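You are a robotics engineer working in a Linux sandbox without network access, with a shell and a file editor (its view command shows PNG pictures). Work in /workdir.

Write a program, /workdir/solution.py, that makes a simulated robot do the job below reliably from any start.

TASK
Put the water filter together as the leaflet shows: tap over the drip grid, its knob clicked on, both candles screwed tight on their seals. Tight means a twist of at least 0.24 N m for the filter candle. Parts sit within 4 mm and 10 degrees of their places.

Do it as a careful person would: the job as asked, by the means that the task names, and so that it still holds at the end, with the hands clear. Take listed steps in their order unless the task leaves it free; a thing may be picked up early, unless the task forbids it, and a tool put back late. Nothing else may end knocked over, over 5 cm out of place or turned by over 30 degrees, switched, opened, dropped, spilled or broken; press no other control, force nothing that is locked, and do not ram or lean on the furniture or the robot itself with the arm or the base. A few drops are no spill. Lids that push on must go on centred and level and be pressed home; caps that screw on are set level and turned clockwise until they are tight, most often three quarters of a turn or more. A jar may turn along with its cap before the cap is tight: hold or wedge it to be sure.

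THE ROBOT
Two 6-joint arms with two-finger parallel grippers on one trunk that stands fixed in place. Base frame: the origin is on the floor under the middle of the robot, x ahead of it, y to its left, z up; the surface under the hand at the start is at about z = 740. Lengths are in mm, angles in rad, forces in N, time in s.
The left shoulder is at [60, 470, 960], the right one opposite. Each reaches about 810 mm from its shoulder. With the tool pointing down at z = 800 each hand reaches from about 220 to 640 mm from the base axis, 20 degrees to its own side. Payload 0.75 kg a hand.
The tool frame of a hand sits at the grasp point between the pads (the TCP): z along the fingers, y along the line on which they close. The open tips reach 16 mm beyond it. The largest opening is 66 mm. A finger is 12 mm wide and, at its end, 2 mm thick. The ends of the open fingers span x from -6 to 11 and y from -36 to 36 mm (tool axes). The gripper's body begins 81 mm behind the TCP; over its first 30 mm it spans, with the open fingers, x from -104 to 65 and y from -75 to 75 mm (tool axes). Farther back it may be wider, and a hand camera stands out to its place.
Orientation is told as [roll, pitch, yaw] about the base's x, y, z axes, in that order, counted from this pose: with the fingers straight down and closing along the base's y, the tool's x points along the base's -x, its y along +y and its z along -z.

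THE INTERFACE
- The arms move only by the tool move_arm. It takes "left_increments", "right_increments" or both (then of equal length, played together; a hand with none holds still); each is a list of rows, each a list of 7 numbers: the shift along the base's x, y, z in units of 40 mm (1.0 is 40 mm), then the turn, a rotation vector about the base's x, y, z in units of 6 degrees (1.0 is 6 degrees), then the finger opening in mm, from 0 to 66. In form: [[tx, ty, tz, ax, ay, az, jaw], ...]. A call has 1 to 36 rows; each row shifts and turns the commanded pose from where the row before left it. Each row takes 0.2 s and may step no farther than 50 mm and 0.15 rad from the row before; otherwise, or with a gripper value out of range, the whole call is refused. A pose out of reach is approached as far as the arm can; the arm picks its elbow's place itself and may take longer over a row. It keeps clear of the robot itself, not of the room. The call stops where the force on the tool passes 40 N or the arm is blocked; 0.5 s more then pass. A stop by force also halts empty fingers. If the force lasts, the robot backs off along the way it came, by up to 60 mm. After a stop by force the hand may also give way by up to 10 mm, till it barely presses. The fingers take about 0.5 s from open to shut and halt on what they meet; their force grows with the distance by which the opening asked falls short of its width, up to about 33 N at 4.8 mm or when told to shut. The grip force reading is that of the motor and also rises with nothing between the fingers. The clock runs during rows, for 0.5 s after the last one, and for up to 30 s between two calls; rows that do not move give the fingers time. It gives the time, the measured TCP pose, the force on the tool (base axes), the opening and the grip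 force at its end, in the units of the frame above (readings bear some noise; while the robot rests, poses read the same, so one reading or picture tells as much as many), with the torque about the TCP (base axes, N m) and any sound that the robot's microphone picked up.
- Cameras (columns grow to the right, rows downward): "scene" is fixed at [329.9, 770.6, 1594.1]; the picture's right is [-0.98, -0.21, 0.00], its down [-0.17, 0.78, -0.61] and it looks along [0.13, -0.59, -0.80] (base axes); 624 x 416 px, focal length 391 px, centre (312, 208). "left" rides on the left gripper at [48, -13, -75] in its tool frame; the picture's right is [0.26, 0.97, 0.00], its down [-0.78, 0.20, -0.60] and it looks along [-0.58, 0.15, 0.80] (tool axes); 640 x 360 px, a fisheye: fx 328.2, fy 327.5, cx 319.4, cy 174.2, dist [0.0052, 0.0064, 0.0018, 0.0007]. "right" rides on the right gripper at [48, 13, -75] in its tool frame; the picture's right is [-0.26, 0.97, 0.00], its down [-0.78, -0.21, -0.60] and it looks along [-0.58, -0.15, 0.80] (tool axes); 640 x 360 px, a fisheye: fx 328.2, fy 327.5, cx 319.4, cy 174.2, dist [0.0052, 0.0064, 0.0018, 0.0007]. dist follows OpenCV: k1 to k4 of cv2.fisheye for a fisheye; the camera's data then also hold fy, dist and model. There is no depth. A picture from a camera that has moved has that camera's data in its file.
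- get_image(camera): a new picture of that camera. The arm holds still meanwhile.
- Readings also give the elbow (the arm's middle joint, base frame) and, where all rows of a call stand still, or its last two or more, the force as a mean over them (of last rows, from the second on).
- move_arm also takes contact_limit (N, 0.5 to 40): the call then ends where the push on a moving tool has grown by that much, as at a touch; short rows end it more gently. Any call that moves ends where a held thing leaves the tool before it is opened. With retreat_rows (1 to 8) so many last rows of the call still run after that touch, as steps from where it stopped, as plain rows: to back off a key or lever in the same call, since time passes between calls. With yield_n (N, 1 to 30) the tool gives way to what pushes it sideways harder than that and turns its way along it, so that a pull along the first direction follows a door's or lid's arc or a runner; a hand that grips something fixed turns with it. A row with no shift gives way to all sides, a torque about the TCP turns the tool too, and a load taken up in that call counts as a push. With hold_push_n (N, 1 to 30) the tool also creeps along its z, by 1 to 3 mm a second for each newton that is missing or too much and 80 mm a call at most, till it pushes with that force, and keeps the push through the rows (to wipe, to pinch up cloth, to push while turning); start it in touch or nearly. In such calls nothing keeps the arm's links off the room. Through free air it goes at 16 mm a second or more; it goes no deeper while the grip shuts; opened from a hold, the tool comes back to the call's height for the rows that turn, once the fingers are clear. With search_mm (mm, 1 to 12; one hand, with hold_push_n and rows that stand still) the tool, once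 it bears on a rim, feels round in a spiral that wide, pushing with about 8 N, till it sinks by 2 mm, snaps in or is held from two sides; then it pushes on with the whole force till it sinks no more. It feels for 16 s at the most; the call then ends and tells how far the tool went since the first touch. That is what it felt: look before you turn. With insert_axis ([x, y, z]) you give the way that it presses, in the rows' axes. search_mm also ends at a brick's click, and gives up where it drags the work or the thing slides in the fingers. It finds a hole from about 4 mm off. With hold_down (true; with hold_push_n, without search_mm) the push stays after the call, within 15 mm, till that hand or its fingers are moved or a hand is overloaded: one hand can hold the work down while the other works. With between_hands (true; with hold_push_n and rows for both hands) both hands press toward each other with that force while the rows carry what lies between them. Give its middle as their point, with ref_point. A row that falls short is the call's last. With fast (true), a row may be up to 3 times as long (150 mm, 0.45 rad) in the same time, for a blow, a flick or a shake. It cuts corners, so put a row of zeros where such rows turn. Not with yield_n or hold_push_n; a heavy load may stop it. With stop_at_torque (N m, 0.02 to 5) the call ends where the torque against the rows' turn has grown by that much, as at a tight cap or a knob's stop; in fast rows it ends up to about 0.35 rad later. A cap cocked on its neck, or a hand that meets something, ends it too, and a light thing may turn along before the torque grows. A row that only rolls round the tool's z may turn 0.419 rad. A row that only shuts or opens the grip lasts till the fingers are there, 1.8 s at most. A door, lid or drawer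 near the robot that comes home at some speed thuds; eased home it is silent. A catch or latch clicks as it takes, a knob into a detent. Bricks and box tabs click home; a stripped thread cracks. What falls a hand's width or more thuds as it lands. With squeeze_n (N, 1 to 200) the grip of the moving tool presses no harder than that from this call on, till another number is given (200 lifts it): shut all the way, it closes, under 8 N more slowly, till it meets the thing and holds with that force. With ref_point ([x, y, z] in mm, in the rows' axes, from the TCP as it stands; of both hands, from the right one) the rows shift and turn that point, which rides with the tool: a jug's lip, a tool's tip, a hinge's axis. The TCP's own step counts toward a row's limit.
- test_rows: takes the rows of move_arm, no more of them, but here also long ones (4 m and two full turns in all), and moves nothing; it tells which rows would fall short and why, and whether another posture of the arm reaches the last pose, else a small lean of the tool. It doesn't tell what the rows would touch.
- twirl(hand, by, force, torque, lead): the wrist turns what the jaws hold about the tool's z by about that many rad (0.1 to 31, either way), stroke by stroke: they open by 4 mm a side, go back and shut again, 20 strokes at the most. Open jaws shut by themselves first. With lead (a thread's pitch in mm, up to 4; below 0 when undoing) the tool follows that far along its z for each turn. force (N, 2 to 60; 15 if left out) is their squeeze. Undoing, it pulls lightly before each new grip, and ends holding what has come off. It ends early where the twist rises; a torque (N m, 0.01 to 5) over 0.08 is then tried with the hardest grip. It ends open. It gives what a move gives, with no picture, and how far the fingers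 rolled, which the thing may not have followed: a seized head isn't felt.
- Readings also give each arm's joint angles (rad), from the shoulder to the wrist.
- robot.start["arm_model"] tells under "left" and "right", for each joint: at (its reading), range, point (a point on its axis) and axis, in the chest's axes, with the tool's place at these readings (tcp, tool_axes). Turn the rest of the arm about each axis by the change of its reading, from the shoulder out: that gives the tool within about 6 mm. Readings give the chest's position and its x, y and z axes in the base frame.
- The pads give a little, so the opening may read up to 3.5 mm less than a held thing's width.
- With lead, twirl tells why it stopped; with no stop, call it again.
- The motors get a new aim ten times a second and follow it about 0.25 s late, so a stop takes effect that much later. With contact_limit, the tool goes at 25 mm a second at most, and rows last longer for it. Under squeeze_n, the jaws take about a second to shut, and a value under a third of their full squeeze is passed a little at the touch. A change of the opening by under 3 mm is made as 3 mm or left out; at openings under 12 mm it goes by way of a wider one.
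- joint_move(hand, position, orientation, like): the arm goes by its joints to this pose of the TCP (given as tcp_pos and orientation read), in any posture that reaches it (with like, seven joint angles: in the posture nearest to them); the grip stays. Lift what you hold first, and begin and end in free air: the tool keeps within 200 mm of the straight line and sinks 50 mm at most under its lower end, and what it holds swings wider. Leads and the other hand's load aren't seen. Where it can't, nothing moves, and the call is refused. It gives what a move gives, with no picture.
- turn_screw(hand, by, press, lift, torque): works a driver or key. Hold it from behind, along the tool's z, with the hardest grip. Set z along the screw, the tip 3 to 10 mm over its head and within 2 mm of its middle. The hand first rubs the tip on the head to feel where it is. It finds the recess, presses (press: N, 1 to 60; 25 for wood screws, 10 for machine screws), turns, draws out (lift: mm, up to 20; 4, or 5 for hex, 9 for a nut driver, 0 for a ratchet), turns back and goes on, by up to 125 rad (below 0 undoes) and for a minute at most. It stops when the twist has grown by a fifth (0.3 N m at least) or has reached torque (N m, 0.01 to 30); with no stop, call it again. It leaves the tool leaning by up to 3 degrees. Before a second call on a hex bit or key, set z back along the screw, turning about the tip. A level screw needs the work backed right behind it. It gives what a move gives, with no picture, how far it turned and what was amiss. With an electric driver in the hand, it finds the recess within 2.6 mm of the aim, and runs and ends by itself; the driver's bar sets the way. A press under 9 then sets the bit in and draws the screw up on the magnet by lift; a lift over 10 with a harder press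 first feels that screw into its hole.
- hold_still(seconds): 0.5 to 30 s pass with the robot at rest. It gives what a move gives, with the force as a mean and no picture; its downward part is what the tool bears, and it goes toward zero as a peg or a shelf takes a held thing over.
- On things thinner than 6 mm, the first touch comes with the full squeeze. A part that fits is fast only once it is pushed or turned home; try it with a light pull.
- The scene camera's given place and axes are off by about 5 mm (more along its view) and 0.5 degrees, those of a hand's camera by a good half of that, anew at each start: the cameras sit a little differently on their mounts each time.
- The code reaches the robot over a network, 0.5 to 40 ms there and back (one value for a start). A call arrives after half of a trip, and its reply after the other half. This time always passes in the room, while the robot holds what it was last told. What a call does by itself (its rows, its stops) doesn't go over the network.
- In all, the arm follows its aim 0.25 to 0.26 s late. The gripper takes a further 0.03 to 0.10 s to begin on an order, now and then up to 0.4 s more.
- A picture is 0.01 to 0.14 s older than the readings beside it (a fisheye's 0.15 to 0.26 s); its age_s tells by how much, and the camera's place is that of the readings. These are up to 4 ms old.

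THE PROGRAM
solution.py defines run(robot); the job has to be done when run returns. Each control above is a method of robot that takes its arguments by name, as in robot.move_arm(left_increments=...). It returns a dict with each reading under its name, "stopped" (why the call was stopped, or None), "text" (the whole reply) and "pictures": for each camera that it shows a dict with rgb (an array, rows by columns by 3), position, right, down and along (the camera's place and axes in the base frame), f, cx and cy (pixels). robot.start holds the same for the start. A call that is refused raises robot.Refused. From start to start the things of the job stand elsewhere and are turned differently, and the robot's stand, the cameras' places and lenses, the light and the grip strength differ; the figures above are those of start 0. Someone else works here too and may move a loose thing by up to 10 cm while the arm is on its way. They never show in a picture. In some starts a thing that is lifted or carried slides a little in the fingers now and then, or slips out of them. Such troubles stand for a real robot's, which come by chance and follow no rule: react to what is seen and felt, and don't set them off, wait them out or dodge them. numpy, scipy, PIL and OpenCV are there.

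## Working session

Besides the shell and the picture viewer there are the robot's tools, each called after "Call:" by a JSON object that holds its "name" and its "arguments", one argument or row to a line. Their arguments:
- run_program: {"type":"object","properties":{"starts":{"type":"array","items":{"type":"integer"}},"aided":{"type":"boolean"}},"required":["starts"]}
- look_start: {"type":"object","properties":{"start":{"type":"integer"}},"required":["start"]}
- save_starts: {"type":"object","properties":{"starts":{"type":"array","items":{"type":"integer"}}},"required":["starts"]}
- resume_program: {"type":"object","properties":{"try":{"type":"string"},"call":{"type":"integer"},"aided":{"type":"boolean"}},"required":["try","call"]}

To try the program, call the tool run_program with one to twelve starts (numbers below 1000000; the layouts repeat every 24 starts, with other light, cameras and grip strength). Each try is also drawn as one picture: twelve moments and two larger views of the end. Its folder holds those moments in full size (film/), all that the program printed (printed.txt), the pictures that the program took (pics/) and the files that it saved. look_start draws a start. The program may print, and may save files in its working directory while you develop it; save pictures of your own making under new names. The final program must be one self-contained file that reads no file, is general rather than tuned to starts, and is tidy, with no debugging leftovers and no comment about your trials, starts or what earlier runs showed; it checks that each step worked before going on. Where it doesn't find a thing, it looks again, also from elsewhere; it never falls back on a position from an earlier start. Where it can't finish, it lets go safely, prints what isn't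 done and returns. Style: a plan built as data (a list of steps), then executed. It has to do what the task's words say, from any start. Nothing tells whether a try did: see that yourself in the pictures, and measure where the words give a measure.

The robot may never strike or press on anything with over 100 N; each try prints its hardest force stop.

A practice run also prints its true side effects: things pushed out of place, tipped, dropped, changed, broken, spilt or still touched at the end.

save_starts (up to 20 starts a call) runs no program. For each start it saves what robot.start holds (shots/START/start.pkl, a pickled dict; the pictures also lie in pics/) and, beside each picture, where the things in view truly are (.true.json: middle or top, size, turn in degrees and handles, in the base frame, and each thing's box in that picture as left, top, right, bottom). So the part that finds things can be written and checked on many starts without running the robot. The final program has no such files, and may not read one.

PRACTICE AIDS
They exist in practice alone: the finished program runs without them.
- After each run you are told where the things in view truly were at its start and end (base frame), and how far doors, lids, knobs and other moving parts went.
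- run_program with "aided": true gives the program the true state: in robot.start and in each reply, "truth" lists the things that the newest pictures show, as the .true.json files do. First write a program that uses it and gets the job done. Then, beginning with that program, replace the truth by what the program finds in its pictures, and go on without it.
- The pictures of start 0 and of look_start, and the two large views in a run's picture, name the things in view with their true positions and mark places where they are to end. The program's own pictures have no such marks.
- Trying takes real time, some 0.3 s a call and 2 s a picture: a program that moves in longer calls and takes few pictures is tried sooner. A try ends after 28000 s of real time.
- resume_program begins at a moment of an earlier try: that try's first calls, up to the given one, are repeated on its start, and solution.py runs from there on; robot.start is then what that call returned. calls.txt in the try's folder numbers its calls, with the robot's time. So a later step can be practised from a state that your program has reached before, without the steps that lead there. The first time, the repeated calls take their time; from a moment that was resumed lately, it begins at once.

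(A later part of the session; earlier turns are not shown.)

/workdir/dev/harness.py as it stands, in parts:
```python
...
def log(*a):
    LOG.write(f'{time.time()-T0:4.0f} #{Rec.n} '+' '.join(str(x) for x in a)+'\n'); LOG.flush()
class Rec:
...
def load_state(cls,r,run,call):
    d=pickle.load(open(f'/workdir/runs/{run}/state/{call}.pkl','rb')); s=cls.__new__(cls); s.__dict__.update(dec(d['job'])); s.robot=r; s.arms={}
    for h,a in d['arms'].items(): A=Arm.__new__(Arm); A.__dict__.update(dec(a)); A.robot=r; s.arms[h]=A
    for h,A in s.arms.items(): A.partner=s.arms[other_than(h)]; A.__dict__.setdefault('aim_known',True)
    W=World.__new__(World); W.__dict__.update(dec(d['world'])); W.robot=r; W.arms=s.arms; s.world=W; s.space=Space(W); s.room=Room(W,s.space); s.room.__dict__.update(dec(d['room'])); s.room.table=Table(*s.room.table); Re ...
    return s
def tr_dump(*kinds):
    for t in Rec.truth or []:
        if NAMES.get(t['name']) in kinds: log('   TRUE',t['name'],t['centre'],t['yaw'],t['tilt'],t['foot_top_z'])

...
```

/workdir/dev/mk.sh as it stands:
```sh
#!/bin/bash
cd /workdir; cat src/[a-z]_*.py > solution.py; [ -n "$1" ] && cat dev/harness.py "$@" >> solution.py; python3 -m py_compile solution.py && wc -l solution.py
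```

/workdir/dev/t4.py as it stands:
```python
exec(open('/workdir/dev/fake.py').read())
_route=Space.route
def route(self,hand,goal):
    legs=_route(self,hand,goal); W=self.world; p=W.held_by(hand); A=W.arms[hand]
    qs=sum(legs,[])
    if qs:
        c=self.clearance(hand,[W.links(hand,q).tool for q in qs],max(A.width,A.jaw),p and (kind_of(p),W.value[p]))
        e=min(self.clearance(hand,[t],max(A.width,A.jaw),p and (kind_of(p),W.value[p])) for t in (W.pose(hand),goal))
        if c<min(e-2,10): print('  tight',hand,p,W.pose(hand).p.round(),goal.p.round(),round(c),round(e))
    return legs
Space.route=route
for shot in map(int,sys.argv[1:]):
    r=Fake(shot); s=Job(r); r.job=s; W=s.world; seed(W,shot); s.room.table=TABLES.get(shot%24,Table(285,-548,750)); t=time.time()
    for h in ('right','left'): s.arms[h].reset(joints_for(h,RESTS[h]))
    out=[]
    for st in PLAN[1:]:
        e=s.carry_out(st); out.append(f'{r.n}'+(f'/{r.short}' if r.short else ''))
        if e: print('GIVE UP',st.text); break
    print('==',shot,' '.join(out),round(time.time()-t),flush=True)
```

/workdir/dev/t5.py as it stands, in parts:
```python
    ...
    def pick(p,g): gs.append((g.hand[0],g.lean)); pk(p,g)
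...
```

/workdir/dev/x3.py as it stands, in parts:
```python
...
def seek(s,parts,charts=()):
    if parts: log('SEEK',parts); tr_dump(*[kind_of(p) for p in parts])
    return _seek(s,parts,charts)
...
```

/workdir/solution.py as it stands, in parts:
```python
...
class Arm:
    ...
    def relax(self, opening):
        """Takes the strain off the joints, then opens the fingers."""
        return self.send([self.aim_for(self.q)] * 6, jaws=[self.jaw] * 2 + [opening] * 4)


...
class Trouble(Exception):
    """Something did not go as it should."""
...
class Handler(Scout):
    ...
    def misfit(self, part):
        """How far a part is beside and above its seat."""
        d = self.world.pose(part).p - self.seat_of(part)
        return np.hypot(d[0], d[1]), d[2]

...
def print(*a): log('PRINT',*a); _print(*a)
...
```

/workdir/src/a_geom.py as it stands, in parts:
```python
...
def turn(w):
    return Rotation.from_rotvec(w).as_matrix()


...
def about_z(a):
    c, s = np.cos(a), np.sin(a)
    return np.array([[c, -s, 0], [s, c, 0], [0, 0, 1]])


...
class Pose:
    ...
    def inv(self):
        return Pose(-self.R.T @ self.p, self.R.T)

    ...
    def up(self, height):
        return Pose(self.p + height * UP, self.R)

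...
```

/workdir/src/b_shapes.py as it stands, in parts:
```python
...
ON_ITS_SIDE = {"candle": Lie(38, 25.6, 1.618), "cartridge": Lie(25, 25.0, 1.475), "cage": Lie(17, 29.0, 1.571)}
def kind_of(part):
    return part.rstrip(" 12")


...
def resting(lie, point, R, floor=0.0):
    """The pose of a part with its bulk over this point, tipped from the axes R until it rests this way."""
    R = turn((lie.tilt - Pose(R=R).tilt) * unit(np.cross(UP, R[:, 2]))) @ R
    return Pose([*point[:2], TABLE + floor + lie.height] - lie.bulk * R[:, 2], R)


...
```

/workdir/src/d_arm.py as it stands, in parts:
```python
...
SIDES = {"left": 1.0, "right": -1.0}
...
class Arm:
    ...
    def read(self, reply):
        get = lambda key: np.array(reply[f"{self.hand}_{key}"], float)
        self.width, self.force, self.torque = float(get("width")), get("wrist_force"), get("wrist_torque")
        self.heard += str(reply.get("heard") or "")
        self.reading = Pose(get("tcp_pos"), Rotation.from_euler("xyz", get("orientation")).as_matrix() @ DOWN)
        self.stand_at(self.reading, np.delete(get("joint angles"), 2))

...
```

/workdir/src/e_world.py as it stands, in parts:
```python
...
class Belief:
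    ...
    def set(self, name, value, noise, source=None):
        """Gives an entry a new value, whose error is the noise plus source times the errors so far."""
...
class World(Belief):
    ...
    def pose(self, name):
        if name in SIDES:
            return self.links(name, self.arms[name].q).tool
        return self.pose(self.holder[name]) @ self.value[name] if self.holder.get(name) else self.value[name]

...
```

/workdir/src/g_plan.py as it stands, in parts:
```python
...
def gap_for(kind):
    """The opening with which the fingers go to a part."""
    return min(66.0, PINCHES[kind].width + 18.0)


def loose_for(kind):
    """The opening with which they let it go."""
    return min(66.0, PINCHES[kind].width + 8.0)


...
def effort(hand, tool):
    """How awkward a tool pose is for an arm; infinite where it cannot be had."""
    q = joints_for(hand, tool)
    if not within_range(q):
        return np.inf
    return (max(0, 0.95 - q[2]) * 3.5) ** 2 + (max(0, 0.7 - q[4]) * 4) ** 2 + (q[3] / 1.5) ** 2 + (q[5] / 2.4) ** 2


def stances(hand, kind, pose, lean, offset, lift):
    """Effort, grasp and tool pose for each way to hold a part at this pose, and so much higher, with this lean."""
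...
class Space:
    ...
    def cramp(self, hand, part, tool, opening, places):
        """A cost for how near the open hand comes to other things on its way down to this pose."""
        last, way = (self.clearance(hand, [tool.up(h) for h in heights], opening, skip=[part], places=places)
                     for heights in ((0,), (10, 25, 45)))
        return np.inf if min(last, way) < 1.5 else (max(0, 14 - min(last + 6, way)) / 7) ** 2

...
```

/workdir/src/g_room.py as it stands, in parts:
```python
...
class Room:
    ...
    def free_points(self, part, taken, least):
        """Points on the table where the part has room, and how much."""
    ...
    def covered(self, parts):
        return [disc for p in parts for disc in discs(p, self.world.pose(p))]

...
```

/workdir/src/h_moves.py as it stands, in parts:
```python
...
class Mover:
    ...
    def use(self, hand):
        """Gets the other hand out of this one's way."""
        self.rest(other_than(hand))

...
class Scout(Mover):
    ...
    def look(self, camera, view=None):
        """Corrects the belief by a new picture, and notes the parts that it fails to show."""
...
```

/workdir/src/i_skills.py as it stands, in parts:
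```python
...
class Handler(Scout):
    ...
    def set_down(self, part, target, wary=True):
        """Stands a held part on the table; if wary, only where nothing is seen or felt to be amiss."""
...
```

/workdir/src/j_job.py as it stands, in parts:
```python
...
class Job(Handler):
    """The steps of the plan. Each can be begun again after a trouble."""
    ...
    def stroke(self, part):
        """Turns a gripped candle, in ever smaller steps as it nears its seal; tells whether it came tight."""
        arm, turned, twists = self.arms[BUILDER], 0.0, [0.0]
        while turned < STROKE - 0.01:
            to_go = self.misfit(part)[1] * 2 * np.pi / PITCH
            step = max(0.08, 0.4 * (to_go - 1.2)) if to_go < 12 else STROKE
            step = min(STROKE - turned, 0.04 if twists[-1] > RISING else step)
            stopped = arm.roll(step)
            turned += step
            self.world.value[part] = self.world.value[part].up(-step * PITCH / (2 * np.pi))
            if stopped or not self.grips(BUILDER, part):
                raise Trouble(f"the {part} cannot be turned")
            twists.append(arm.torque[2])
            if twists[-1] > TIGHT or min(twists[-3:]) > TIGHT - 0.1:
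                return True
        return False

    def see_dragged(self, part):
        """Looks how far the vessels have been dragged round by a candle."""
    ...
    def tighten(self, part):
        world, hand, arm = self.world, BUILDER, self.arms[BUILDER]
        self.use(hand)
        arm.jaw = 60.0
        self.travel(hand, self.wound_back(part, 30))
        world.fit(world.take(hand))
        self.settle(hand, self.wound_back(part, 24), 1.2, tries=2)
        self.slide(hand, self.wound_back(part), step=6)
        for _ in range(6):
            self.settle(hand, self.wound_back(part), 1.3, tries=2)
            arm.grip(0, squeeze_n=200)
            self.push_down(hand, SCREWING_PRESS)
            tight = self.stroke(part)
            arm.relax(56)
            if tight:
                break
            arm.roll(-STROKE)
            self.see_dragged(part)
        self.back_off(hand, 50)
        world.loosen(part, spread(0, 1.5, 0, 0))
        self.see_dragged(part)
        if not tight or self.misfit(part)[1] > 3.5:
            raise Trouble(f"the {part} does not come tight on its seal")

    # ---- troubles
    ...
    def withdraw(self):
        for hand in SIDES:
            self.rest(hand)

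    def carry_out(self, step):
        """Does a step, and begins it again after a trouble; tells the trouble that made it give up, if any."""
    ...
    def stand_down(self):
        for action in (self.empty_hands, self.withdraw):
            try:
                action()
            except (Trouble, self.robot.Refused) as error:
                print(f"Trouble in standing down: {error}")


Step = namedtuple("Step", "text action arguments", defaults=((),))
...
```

View /workdir/runs/033_start312/film.png

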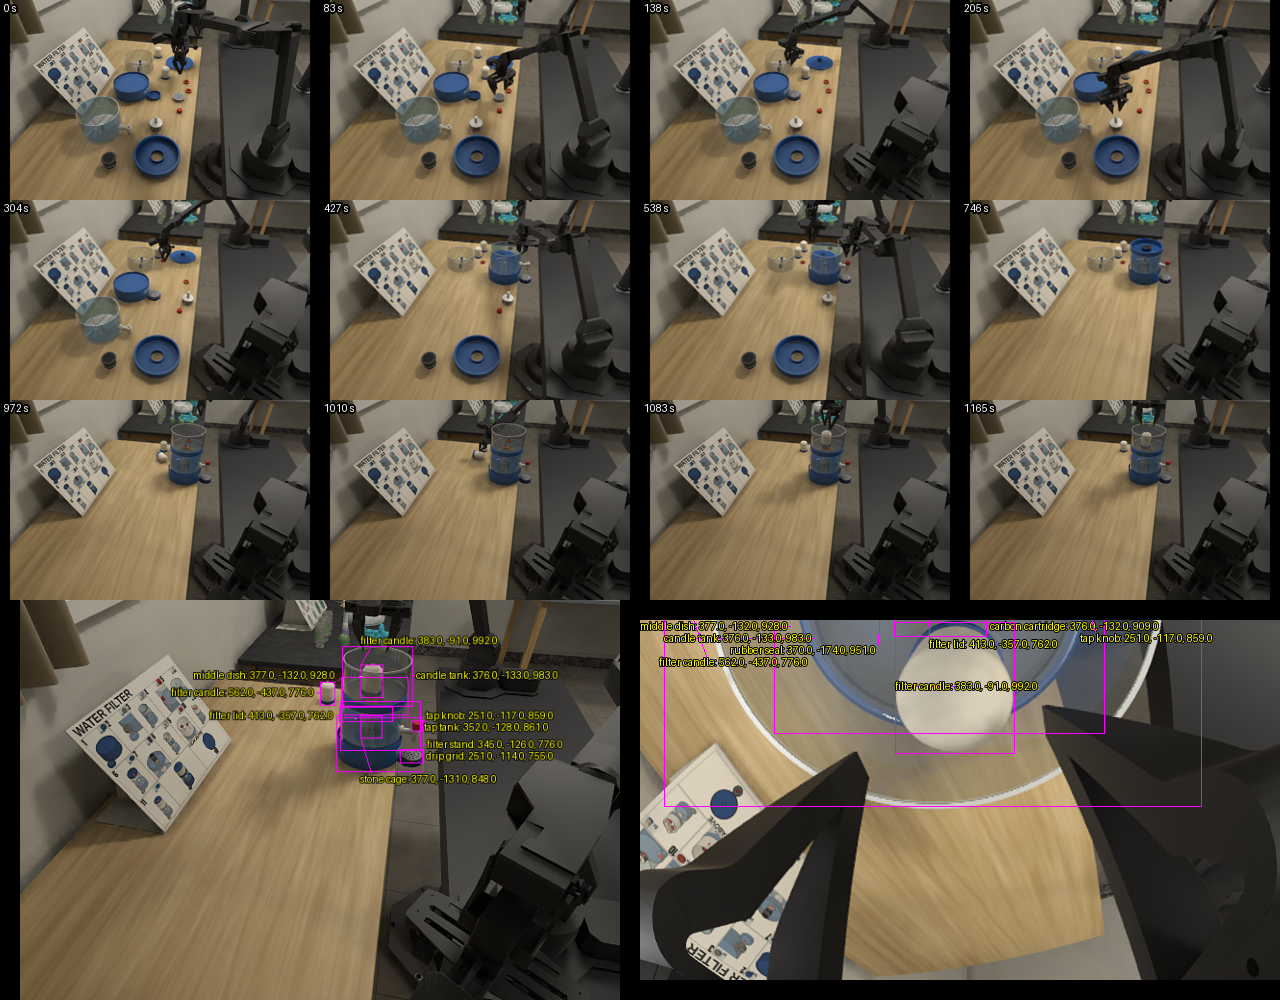

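```bash
cd /workdir; grep "STATE" runs/032_start316/dev.txt | head -3; cat > dev/r.py <<'EOF'
def lay(s,part,spin):
    kind=kind_of(part); W=s.world; pose=W.pose(part)
    opts=[(c+s.space.cramp(h,part,t,gap_for(kind),None),g) for h in SIDES for c,g,t in stances(h,kind,pose,0.78,0,35)]
    c,g=min(opts); s.use(g.hand); s.pick(part,g); hand=g.hand
    src=W.pose(part); y=W.pose(hand).R[:,1]
    R=min((turn(k*1.5*y) for k in (-1,1)),key=lambda M:(M@W.pose(hand).R)[2,2])@src.R
    pts=s.room.free_points(part,s.room.covered([p for p in W.parts if p!=part]),40)[0]
    pts=pts[np.argsort(np.linalg.norm(pts-src.p[:2],axis=1))]
    for pt,a in product(pts[::2],sorted(np.linspace(-3,3,11),key=lambda a:abs(a-spin))):
        place=resting(ON_ITS_SIDE[kind],pt,about_z(a)@R); tool=place@W.value[part].inv()
        if max(effort(hand,tool),effort(hand,tool.up(30)))<4 and s.space.cramp(hand,part,tool,loose_for(kind),None)<2: break
    s.set_down(part,place); s.withdraw(); s.doubted.add(part); s.missed=set()
def run(robot):
    s=load_state(Job,Rec(robot),'032_start316',CALL)
    for part,spin in (('cartridge',0),('cage',0),('cartridge',2.5),('cage',-2)):
        try:
            log('LAY',part); lay(s,part,spin)
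            log('GIVEUP',s.carry_out(Step('nothing',Job.withdraw))); s.look('scene'); tr_dump(kind_of(part))
        except Exception: log(traceback.format_exc()); s.stand_down()
EOF
N=$(grep "STATE" runs/032_start316/dev.txt | head -1 | sed 's/.*STATE \([0-9]*\).*/\1/'); sed -i "s/CALL/$N/" dev/r.py; dev/mk.sh dev/x3.py dev/r.py; echo $N
```

```text
 231 #18 === STATE 18 before step 1
 305 #38 === STATE 38 before step 2
 762 #183 === STATE 183 before step 3
2415 solution.py
18
```

Call:
{"name": "resume_program", "arguments": {
  "try": "032_start316",
  "call": 18,
  "aided": true
}}

```text
start 316: the program ran to its end; ended at 249 s after 92 calls; force stops 0; side effects: none; picture: runs/034_start316/film.png
truly, at the start (base frame, mm): filter stand middle [572.0, 76.0, 776.0], turned -88.0 degrees; drip grid middle [352.0, 203.0, 749.0], turned 108.0 degrees; tap tank middle [657.0, 322.0, 799.0], turned -90.0 degrees; stone cage middle [470.0, 242.0, 774.0], turned 53.0 degrees; middle dish middle [426.0, 506.0, 756.0], turned 94.0 degrees; carbon cartridge middle [691.0, 468.0, 765.0], turned 100.0 degrees; candle tank middle [667.0, -162.0, 788.0], turned -93.0 degrees; filter lid middle [439.0, -253.0, 762.0], turned 78.0 degrees; rubber seal middle [342.0, 125.0, 744.0], turned 66.0 degrees; rubber seal middle [390.0, -4.0, 744.0], turned 120.0 degrees; tap knob middle [453.0, 346.0, 749.0], turned 121.0 degrees; filter candle middle [435.0, -87.0, 776.0], turned 89.0 degrees; filter candle middle [623.0, -346.0, 776.0], turned 97.0 degrees
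truly, at the end (base frame, mm): filter stand middle [572.0, 76.0, 776.0], turned -88.0 degrees; drip grid middle [352.0, 203.0, 749.0], turned 108.0 degrees; tap tank middle [657.0, 322.0, 799.0], turned -90.0 degrees; stone cage middle [432.0, 203.0, 769.0], turned 71.0 degrees; middle dish middle [426.0, 506.0, 756.0], turned 94.0 degrees; carbon cartridge middle [677.0, 474.0, 765.0], turned 120.0 degrees; candle tank middle [667.0, -162.0, 788.0], turned -93.0 degrees; filter lid middle [439.0, -253.0, 762.0], turned 78.0 degrees; rubber seal middle [342.0, 125.0, 744.0], turned 66.0 degrees; rubber seal middle [390.0, -4.0, 744.0], turned 120.0 degrees; tap knob middle [453.0, 346.0, 749.0], turned 121.0 degrees; filter candle middle [435.0, -87.0, 776.0], turned 89.0 degrees; filter candle middle [623.0, -346.0, 776.0], turned 97.0 degrees
```

```bash
cd /workdir; grep -v "roll \| look[0-9]* s " runs/034_start316/dev.txt | cut -c1-260 | sed 's/\(stand\|dish\|tap tank\|candle tank\|lid\|grid\|knob\|seal .\|candle .\):[^;]*;\?//g' | cut -c1-170 | head -150
```

```text
Mon Dec 28 00:16:52 2026 cpus 2
  22 #18 LAY cartridge
  23 #19   mv r 9 [ 328 -476 1010] err [-2.1 -0.6 -3.3] [ 0  1 11 -3 -3 -2] F [-3 -2 -4] w 66.0  
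  24 #20 PICK cartridge Grasp(hand='left', bearing=3.926990816987241, side=1, lean=0.78)
  27 #21   mv l 30 [686 463 825] err [-0.8 -0.5  0.5] [ 1 -4  4 -2 -1  0] F [2 0 0] w 66.0  
  29 #22   look11 left [ 0.5 -0.3  0.4] [-1. -2. -2.]  cartridge:96/0.64 m0.6 e4.4,-0.9,0.0; 
  32 #24   mv l 4 [686 464 804] err [1.7 0.3 1.7] [  0   3 -11  -5   5   5] F [8 1 0] w 66.0  
  33 #25   mv l 1 [685 464 803] err [0.9 0.4 0. ] [-1  2 -3  2 -1 -3] F [10  2 -2] w 66.0  
  34 #26   mv l 3 [685 464 790] err [-1.   0.8 -0. ] [ 0 -3  3 -8  0  6] F [-10  -3   1] w 66.0  
  35 #27   mv l 1 [685 464 790] err [-0.4 -0.  -1.6] [-1  3  0  4  1 -4] F [ 3  0 -1] w 66.0  
  35 #28   mv l 1 [685 464 791] err [-0.2 -0.1 -1. ] [ 0  2 -1  0  2 -5] F [13  2  0] w 66.0  
  38 #30   mv l 4 [686 464 813] err [-2.3 -0.3 -7.8] [ 0 12  0 -3  2  5] F [14  2 -4] w 52.0  
  38 #30 SEE_HELD left 1.0
  40 #31   look13 left [ 0.2 -0.2  0. ] [0. 0. 0.]  cartridge*:135/0.61 m3.6 e0.1,1.9,1.4 t0.8/1; 
  40 #31 SET_DOWN cartridge [697 469 763]
  49 #33   mv l 29 [649 493 784] err [-1.   0.7  1. ] [-2 -4  4 -2  2  4] F [ 2  0 -2] w 52.0  
  49 #33 SEE_HELD left 1.0
  51 #34   look14 left [-0. -0.  0.] [-0.  0.  0.] cartridge*:134/0.57 m0.1 e2.1,1.9,3.1 t84.3/85; 
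  55 #36   mv l 5 [649 493 765] err [ 1.9 -0.8  1.2] [  1   1  -3  10  -2 -10] F [-9 -1  7] w 52.0 push 
  58 #38   mv l 6 [651 492 812] err [ 0.5 -0.2 -1.5] [ 0  5 -3  6  1 -2] F [11  2 -2] w 61.9  
  60 #39   look16 left [ 0.5 -0.8  0.8] [-4. -5. -3.] cartridge:179/0.53 m3.6 e4.2,0.9,2.3 t83.8/84;   cage:2/0.67 m2.5 e4.5,2.3,-0.0
  66 #40   mv l 30 [ 199  698 1009] err [ 2.1 -0.1  1. ] [ 3 -2 -2  5 -4 -1] F [-1 -4 -2] w 61.9  
  68 #42 PICK cartridge Grasp(hand='left', bearing=-2.2071690652180647, side=1, lean=0.6)
  72 #43   mv l 29 [658 493 832] err [-0.4  0.8 -1.1] [-1  4 -5 -6  7  2] F [-1 -1 -2] w 66.0  
  74 #44   look18 left [-0.  -1.4 -0.3] [-1.  2. -4.]  cartridge:109/0.49 m3.9 e0.6,-2.1,1.5 t83.7/84; 
  77 #46   mv l 4 [654 492 811] err [ 0.5 -1.2 -0.8] [ 2  3 -3 -2  0  3] F [-12  -2  -1] w 66.0  
  79 #47   mv l 6 [654 492 773] err [-0.7 -0.5 -0. ] [ 1 -3  6  2 -4 -5] F [-2  0  0] w 66.0  
  82 #49   mv l 4 [654 492 798] err [-2.9  0.  -7.6] [ 0  9  7  0 -6  3] F [ 0  0 -4] w 52.0  
  82 #49 SEE_HELD left 1.0
  84 #50   look20 left [ 0.   0.5 -0.1] [-0. -0.  1.] cartridge*:134/0.58 m3.1 e1.8,-1.4,0.2 t83.2/84; 
  84 #50 SET_DOWN cartridge [677 468 740]
  95 #52   mv l 26 [663 466 809] err [ 0.   0.8 -1.8] [-2  5 -3  1  3 -1] F [ 4  2 -5] w 52.0  
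  95 #52 SEE_HELD left 1.0
  97 #53   look21 left [-0.5 -0.4 -0.4] [1. 3. 0.] cartridge*:132/0.76 m0.1 e2.6,-1.9,0.3 t0.2/1;  
 102 #55   mv l 4 [664 466 791] err [1.4 0.6 1.1] [  1   0  -1  10  -5 -12] F [-13  -1   7] w 52.0 push 
 105 #57   mv l 6 [666 467 838] err [-2.1  0.2 -2.6] [ 0  0  8  0 -3 -3] F [-7 -2 -3] w 61.9  
 107 #58   look23 left [-0.3 -0.2 -0.6] [4. 4. 4.] cartridge:112/0.82 m4.4 e2.4,-0.3,0.0;  
 113 #60   mv l 29 [ 198  698 1010] err [ 0.  -0.8  1.8] [  0 -10   3   2  -2  -4] F [-1 -2 -1] w 61.9  
 114 #61 GIVEUP None
 115 #62    TRUE carbon cartridge [677.0, 474.0, 765.0] 120.0 0 [740.0, 791.0]
 115 #62 LAY cage
 115 #62 PICK cage Grasp(hand='left', bearing=5.759586531581287, side=1, lean=0.78)
 119 #63   mv l 31 [475 233 853] err [-0.6 -1.4  0.9] [ 1 -1 -6  8  4 -6] F [ 2 -4 -1] w 32.0  
 122 #64   look25 left [ 1.1 -0.9  1.2] [-2. -3. -3.]  cage:43/0.62 m1.9 e1.4,-1.7,-0.1; 
 125 #66   mv l 4 [472 233 831] err [-0.1  1.2 -0.8] [-2 -2  6 -1 -6  2] F [-7  9  0] w 32.0  
 126 #67   mv l 5 [472 232 803] err [ 1.3 -1.1 -0.4] [ 0  5 -9  0  2  0] F [0 1 0] w 32.0  
 127 #68   mv l 1 [472 233 804] err [ 0.   0.2 -2.4] [ 0  6 -3  0  0  2] F [ 4 -6 -4] w 32.0  
 130 #70   mv l 4 [472 233 824] err [-1.6  1.5 -1.2] [1 0 6 0 2 0] F [ 4 -5 -5] w 13.0  
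 130 #70 SEE_HELD left 1.0
 132 #71   look27 left [-0.2  0.6  0. ] [3. 1. 1.] cage*:155/0.58 m0.7 e2.5,-1.5,0.3
 132 #71 SET_DOWN cage [480 232 769]
 142 #73   mv l 36 [432 271 785] err [-0.6  1.   0.5] [-2 -4  2 -7 -3  4] F [ 4 -1 -1] w 13.0  
 142 #73 SEE_HELD left 1.0
 144 #74   look28 left [-1.1 -0.8 -0.6] [-0.  1. -3.] cage*:163/0.45 m0.5 e2.9,-1.9,-0.3 t90.3/90;   
 148 #76   mv l 4 [433 271 768] err [-1.1 -1.1 -1.1] [  1   5   1   1   8 -12] F [-5  2  8] w 13.0 push 
 151 #78   mv l 6 [432 271 811] err [-1.5  0.8  0.5] [-1 -5  5 -8 -2  7] F [ 2  2 -1] w 22.1  
 153 #79   look30 left [-0.1 -0.2  0. ] [ 1. -1. -1.] cage:102/0.24 m0.0 e11.6,6.7,0.6 t90.0/90; 
 153 #79   look31 left [-0. -0. -0.] [ 0. -0. -0.] cage:103/0.25 m0.0 e11.6,6.7,0.6 t90.0/90; 
 153 #79 Traceback (most recent call last):
  File "solution.py", line 2413, in run
    log('LAY',part); lay(s,part,spin)
                     ~~~^^^^^^^^^^^^^
  File "solution.py", line 2408, in lay
    s.set_down(part,place); s.withdraw(); s.doubted.add(part); s.missed=set()
    ~~~~~~~~~~^^^^^^^^^^^^
  File "solution.py", line 2333, in g
    log(n.upper(),*[(np.round(x.p).astype(int) if isinstance(x,Pose) else x) for x in a]); return f(self,*a,**k)
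                                                                                                  ~^^^^^^^^^^^^^
  File "solution.py", line 1881, in set_down
    self.confirm(hand, part)
    ~~~~~~~~~~~~^^^^^^^^^^^^
  File "solution.py", line 1802, in confirm
    raise Trouble(f"the {part} is not where it was")
<run_path>.Trouble: the cage is not where it was

 153 #79 STAND_DOWN
 153 #79 EMPTY_HANDS
 158 #83   mv l 9 [433 274 882] err [ 0.  -0.9  0.9] [ 3 -2  0  2 -3  0] F [ 4  0 -2] w 32.0  
 161 #84   mv l 19 [ 198  700 1010] err [-1.3 -0.4  0.6] [-3 -8  5 -1 -4 -5] F [0 2 2] w 32.0  
 162 #85 LAY cartridge
 162 #85 PICK cartridge Grasp(hand='left', bearing=3.665191429188092, side=1, lean=0.78)
 168 #87   mv l 29 [672 475 823] err [0.6 0.6 3. ] [  1  -3  -8 -10   7   6] F [-16  -4   0] w 66.0  
 170 #88   look32 left [ 0.4  0.3 -0.1] [ 1. -2.  4.]  cartridge:93/0.49 m2.6 e4.2,-2.0,0.0;  
 171 #89 Traceback (most recent call last):
  File "solution.py", line 2413, in run
    log('LAY',part); lay(s,part,spin)
                     ~~~^^^^^^^^^^^^^
  File "solution.py", line 2400, in lay
    c,g=min(opts); s.use(g.hand); s.pick(part,g); hand=g.hand
                                  ~~~~~~^^^^^^^^
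  File "solution.py", line 2333, in g
    log(n.upper(),*[(np.round(x.p).astype(int) if isinstance(x,Pose) else x) for x in a]); return f(self,*a,**k)
                                                                                                  ~^^^^^^^^^^^^^
  File "solution.py", line 1836, in pick
    self.take_hold(part, grasp)
    ~~~~~~~~~~~~~~^^^^^^^^^^^^^
  File "solution.py", line 1821, in take_hold
    self.miss_nothing()
    ~~~~~~~~~~~~~~~~~^^
  File "solution.py", line 1810, in miss_nothing
    raise Trouble(f"the {part} is not where it was")
<run_path>.Trouble: the cage is not where it was

 171 #89 STAND_DOWN
 171 #89 EMPTY_HANDS
 177 #93   mv l 9 [674 477 898] err [-0.5  0.4 -6.4] [-1  9  3  0 -4 -5] F [20  4  0] w 66.0  
 181 #94   mv l 20 [ 198  699 1010] err [ 0.2 -0.9 -1.2] [-1 -3  6  4 -6  1] F [-1  1 -1] w 66.0  
 182 #95 LAY cage
 183 #95 PICK cage Grasp(hand='left', bearing=0.0, side=1, lean=0.78)
 187 #96   mv l 30 [447 268 843] err [-0.5 -1.7  2.1] [ 3 -5  0  3  0  3] F [-9  9  0] w 32.0  
 189 #97   look34 left [-0.4 -0.2  0. ] [ 0.  2. -1.] cartridge:71/0.48 m1.1 e3.5,-1.0,0.1
 193 #99   mv l 4 [440 257 822] err [ 1.2 -0.5  1.1] [-2 -1 -5  2  1 -7] F [-5  6 -1] w 32.0  
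 195 #100   mv l 8 [441 257 777] err [ 1.9 -0.1  8.1] [ -1 -13  -4  -4  15  -9] F [-7  5  8] w 32.5  
 196 #101   mv l 2 [440 257 777] err [ 2.8 -0.7  8.2] [  0 -14  -4  -8  11 -13] F [-11   9  13] w 32.8  
 197 #102   mv l 2 [440 257 777] err [ 3.3 -0.2  7.9] [ -1 -14  -2 -11   8 -12] F [-10  10  18] w 32.8  
 198 #103   mv l 2 [440 257 777] err [ 3.2 -0.2  7.9] [ -1 -14  -1 -10   7   1] F [-7  5 22] w 33.0  
 199 #104 Traceback (most recent call last):
  File "solution.py", line 2413, in run
    log('LAY',part); lay(s,part,spin)
                     ~~~^^^^^^^^^^^^^
  File "solution.py", line 2400, in lay
    c,g=min(opts); s.use(g.hand); s.pick(part,g); hand=g.hand
                                  ~~~~~~^^^^^^^^
  File "solution.py", line 2333, in g
    log(n.upper(),*[(np.round(x.p).astype(int) if isinstance(x,Pose) else x) for x in a]); return f(self,*a,**k)
                                                                                                  ~^^^^^^^^^^^^^
  File "solution.py", line 1836, in pick
    self.take_hold(part, grasp)
    ~~~~~~~~~~~~~~^^^^^^^^^^^^^
  File "solution.py", line 1828, in take_hold
    raise Trouble(f"the {hand} hand has missed the {part}")
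<run_path>.Trouble: the left hand has missed the cage

 199 #104 STAND_DOWN
 199 #104 EMPTY_HANDS
 206 #108   mv l 9 [446 253 855] err [ -4.1  -0.1 -15.5] [  0  23  11  17 -22  22] F [ 6 -5  0] w 9.9  
 210 #109   mv l 30 [ 198  700 1010] err [ 4.4  0.4 -6.3] [  3  13   9  13 -22  18] F [-2 -3 -2] w 9.9  
```

```bash
cd /workdir; python3 - <<'EOF'
s=open('dev/r.py').read(); i=s.index('def run(')
s=s[:i]+'''def run(robot):
    s=load_state(Job,Rec(robot),'032_start316',18)
    for part,spin in (('cage',0),('cartridge',2.5),('cage',-2),('cartridge',-1.2),('candle 1',2)):
        try: log('LAY',part); lay(s,part,spin)
        except Exception: log(traceback.format_exc()[-100:]); s.stand_down()
        try:
            s.seek([part]); log('GIVEUP',s.carry_out(Step('nothing',Job.withdraw))); s.look('scene'); tr_dump(kind_of(part))
        except Exception: log(traceback.format_exc()); break
'''
open('dev/r.py','w').write(s)
EOF
dev/mk.sh dev/x3.py dev/r.py
```

```text
2416 solution.py
```

Call:
{"name": "resume_program", "arguments": {
  "try": "032_start316",
  "call": 18,
  "aided": true
}}

```text
start 316: the program ran to its end; ended at 424 s after 174 calls; force stops 0; side effects: none; picture: runs/035_start316/film.png
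truly, at the start (base frame, mm): filter stand middle [572.0, 76.0, 776.0], turned -88.0 degrees; drip grid middle [352.0, 203.0, 749.0], turned 108.0 degrees; tap tank middle [657.0, 322.0, 799.0], turned -90.0 degrees; stone cage middle [470.0, 242.0, 774.0], turned 53.0 degrees; middle dish middle [426.0, 506.0, 756.0], turned 94.0 degrees; carbon cartridge middle [691.0, 468.0, 765.0], turned 100.0 degrees; candle tank middle [667.0, -162.0, 788.0], turned -93.0 degrees; filter lid middle [439.0, -253.0, 762.0], turned 78.0 degrees; rubber seal middle [342.0, 125.0, 744.0], turned 66.0 degrees; rubber seal middle [390.0, -4.0, 744.0], turned 120.0 degrees; tap knob middle [453.0, 346.0, 749.0], turned 121.0 degrees; filter candle middle [435.0, -87.0, 776.0], turned 89.0 degrees; filter candle middle [623.0, -346.0, 776.0], turned 97.0 degrees
truly, at the end (base frame, mm): filter stand middle [572.0, 76.0, 776.0], turned -88.0 degrees; drip grid middle [352.0, 203.0, 749.0], turned 108.0 degrees; tap tank middle [657.0, 322.0, 799.0], turned -90.0 degrees; stone cage middle [417.0, 160.0, 774.0], turned 66.0 degrees; middle dish middle [426.0, 506.0, 756.0], turned 94.0 degrees; carbon cartridge middle [675.0, 471.0, 765.0], turned 123.0 degrees; candle tank middle [667.0, -162.0, 788.0], turned -93.0 degrees; filter lid middle [439.0, -253.0, 762.0], turned 78.0 degrees; rubber seal middle [342.0, 125.0, 744.0], turned 66.0 degrees; rubber seal middle [390.0, -4.0, 744.0], turned 120.0 degrees; tap knob middle [453.0, 346.0, 749.0], turned 121.0 degrees; filter candle middle [435.0, -87.0, 776.0], turned 89.0 degrees; filter candle middle [615.0, -352.0, 776.0], turned 97.0 degrees
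```

```bash
cd /workdir; grep "LAY\|SEARCH\|PICK\|SET_DOWN\|PRINT\|GIVEUP\|TRUE\|Trouble\|SEEK" runs/035_start316/dev.txt | cut -c1-170 | head -80; tail -5 runs/035_start316/dev.txt | cut -c1-200
```

```text
   0 #18 LAY cage
   4 #20 PICK cage Grasp(hand='left', bearing=6.021385919380436, side=1, lean=0.78)
  26 #28 SET_DOWN cage [465 229 769]
  70 #38 SEEK ['cage']
  70 #38    TRUE stone cage [477.0, 259.0, 769.0] -12.0 90 [735.0, 803.0]
  81 #41 SEARCH 0 2 2s ['cage'] cage 0.60 [470. 225.] -1.78 tilt 1.58
  85 #42 PICK cage Grasp(hand='left', bearing=-0.22509806986777514, side=1, lean=-0.6)
 105 #50 SET_DOWN cage [469 245 740]
 138 #60 GIVEUP None
 140 #61    TRUE stone cage [466.0, 247.0, 774.0] 66.0 0 [740.0, 808.0]
 140 #61 LAY cartridge
 140 #61 PICK cartridge Grasp(hand='left', bearing=3.926990816987241, side=1, lean=0.78)
 161 #71 SET_DOWN cartridge [692 464 763]
 187 #81 SEEK ['cartridge']
 187 #81    TRUE carbon cartridge [678.0, 484.0, 764.0] -134.0 84 [725.0, 804.0]
 194 #84 SEARCH 0 2 1s ['cartridge'] cartridge 0.59 [694. 464.] 2.23 tilt 1.47
 197 #85 PICK cartridge Grasp(hand='left', bearing=-2.496361115023946, side=1, lean=0.6)
 213 #95 SET_DOWN cartridge [677 468 740]
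 237 #105 GIVEUP None
 238 #106    TRUE carbon cartridge [676.0, 471.0, 765.0] 101.0 0 [740.0, 791.0]
 238 #106 LAY cage
 238 #106 PICK cage Grasp(hand='left', bearing=6.021385919380436, side=1, lean=0.78)
 245 #108   raise Trouble(f"the {part} is not where it was")
<run_path>.Trouble: the cage is not where it was
 254 #114 SEEK ['cage']
 254 #114    TRUE stone cage [417.0, 160.0, 774.0] 66.0 0 [740.0, 808.0]
 264 #117 SEARCH 0 2 2s ['cage'] cage 0.71 [419. 160.] 0.00 tilt 0.00
 270 #120 GIVEUP None
 271 #121    TRUE stone cage [417.0, 160.0, 774.0] 66.0 0 [740.0, 808.0]
 271 #121 LAY cartridge
 271 #121 PICK cartridge Grasp(hand='left', bearing=3.665191429188092, side=1, lean=0.78)
 289 #131 SET_DOWN cartridge [693 464 763]
 316 #141 SEEK ['cartridge']
 316 #141    TRUE carbon cartridge [679.0, 487.0, 765.0] -119.0 84 [730.0, 800.0]
 325 #144 SEARCH 0 2 2s ['cartridge'] cartridge 0.60 [696. 467.] 2.23 tilt 1.47
 328 #145 PICK cartridge Grasp(hand='left', bearing=-2.4963885271570527, side=1, lean=0.6)
 351 #157 SET_DOWN cartridge [677 468 740]
 382 #167 GIVEUP None
 383 #168    TRUE carbon cartridge [675.0, 471.0, 765.0] 123.0 0 [740.0, 791.0]
 383 #168 LAY candle 1
 383 #168 PICK candle 1 Grasp(hand='right', bearing=0.0, side=1, lean=0.78)
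 410 #176 SET_DOWN candle 1 [327 731 767]
    raise Trouble("a pose is out of reach")
<run_path>.Trouble: a pose is out of reach
 420 #178 SET_DOWN candle 1 [ 618 -356  740]
 438 #185 SEEK ['candle 1']
 438 #185    TRUE filter candle [435.0, -87.0, 776.0] 89.0 0 [740.0, 812.0]
 438 #185    TRUE filter candle [615.0, -352.0, 776.0] 97.0 0 [740.0, 812.0]
 449 #188 SEARCH 0 2 3s ['candle'] candle 0.66 [ 616. -355.] 0.00 tilt 0.00
 457 #191 GIVEUP None
 458 #192    TRUE filter candle [435.0, -87.0, 776.0] 89.0 0 [740.0, 812.0]
 458 #192    TRUE filter candle [615.0, -352.0, 776.0] 97.0 0 [740.0, 812.0]
 456 #190   mv r 11 [ 328 -475 1010] err [-0.5 -0.5  0.3] [-2 -2  1  0  1 -2] F [ 4 -1  4] w 65.8  
 457 #191 GIVEUP None
 458 #192   look72 s [ 0.  -0.   0.1] [0. 0. 0.] stand:54/0.62 m0.0 e2.2,-1.5,0.0 y-0.1
 458 #192    TRUE filter candle [435.0, -87.0, 776.0] 89.0 0 [740.0, 812.0]
 458 #192    TRUE filter candle [615.0, -352.0, 776.0] 97.0 0 [740.0, 812.0]
```

```bash
cd /workdir; python3 - <<'EOF'
def sub(f,a,b,n=1):
    s=open(f).read(); assert s.count(a)==n,(f,a,s.count(a)); open(f,'w').write(s.replace(a,b))
sub('src/j_job.py','''in ever smaller steps as it nears its seal; tells whether it came tight."""''','''in ever smaller steps as it nears its seal; tells the twist, if it came tight."""''')
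sub('src/j_job.py','''                return True
        return False

    def see_dragged''','''                return twists[-1]
        return None

    def see_dragged''')
sub('src/j_job.py','''            tight = self.stroke(part)
            arm.relax(56)
            if tight:''','''            twist = self.stroke(part)
            arm.relax(56)
            if twist:''')
sub('src/j_job.py','''        if not tight or self.misfit(part)[1] > 3.5:
            raise Trouble(f"the {part} does not come tight on its seal")
''','''        if not twist or self.misfit(part)[1] > 3.5:
            raise Trouble(f"the {part} does not come tight on its seal")
        print(f"The {part} is tight, at a twist of {twist:.2f} N m.")
''')
EOF
echo 'def run(robot):
    go(Job(Rec(robot)))' > dev/r.py
dev/mk.sh; python3 - <<'EOF'
import ast,re,collections
s=open('/workdir/solution.py').read(); t=ast.parse(s)
names=collections.Counter(re.findall(r'[A-Za-z_]\w*',s))
defs=set()
for n in ast.walk(t):
    if isinstance(n,(ast.FunctionDef,ast.ClassDef)): defs.add(n.name)
    if isinstance(n,ast.Name) and isinstance(n.ctx,ast.Store): defs.add(n.id)
    if isinstance(n,ast.Attribute) and isinstance(n.ctx,ast.Store): defs.add(n.attr)
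    if isinstance(n,ast.alias): defs.add(n.asname or n.name)
print([d for d in defs if names[d]<2])
# unused locals / args
for f in ast.walk(t):
    if isinstance(f,ast.FunctionDef):
        st={n.id for n in ast.walk(f) if isinstance(n,ast.Name) and isinstance(n.ctx,ast.Store)}|{a.arg for a in f.args.args}
        ld={n.id for n in ast.walk(f) if isinstance(n,ast.Name) and isinstance(n.ctx,ast.Load)}
        u=st-ld-{'_','self'}
        if u: print(f.name,u)
print(max(len(l) for l in s.split('\n')), sum(len(l)>125 for l in s.split('\n')))
EOF
OMP_NUM_THREADS=1 timeout 400 python3 dev/t4.py 0 14
```

```text
2283 solution.py
['__matmul__']
129 4
The candle 1 is tight, at a twist of 0.50 N m.
The candle 2 is tight, at a twist of 0.50 N m.
== 0 14 89 102 105 128 132 143 158 171 185 200 216 228 277 289 338 339 351 353 29
The candle 1 is tight, at a twist of 0.50 N m.
The candle 2 is tight, at a twist of 0.50 N m.
== 14 13 149 162 165 188 192 203 218 231 245 260 275 287 336 348 397 398 426 428 55
```

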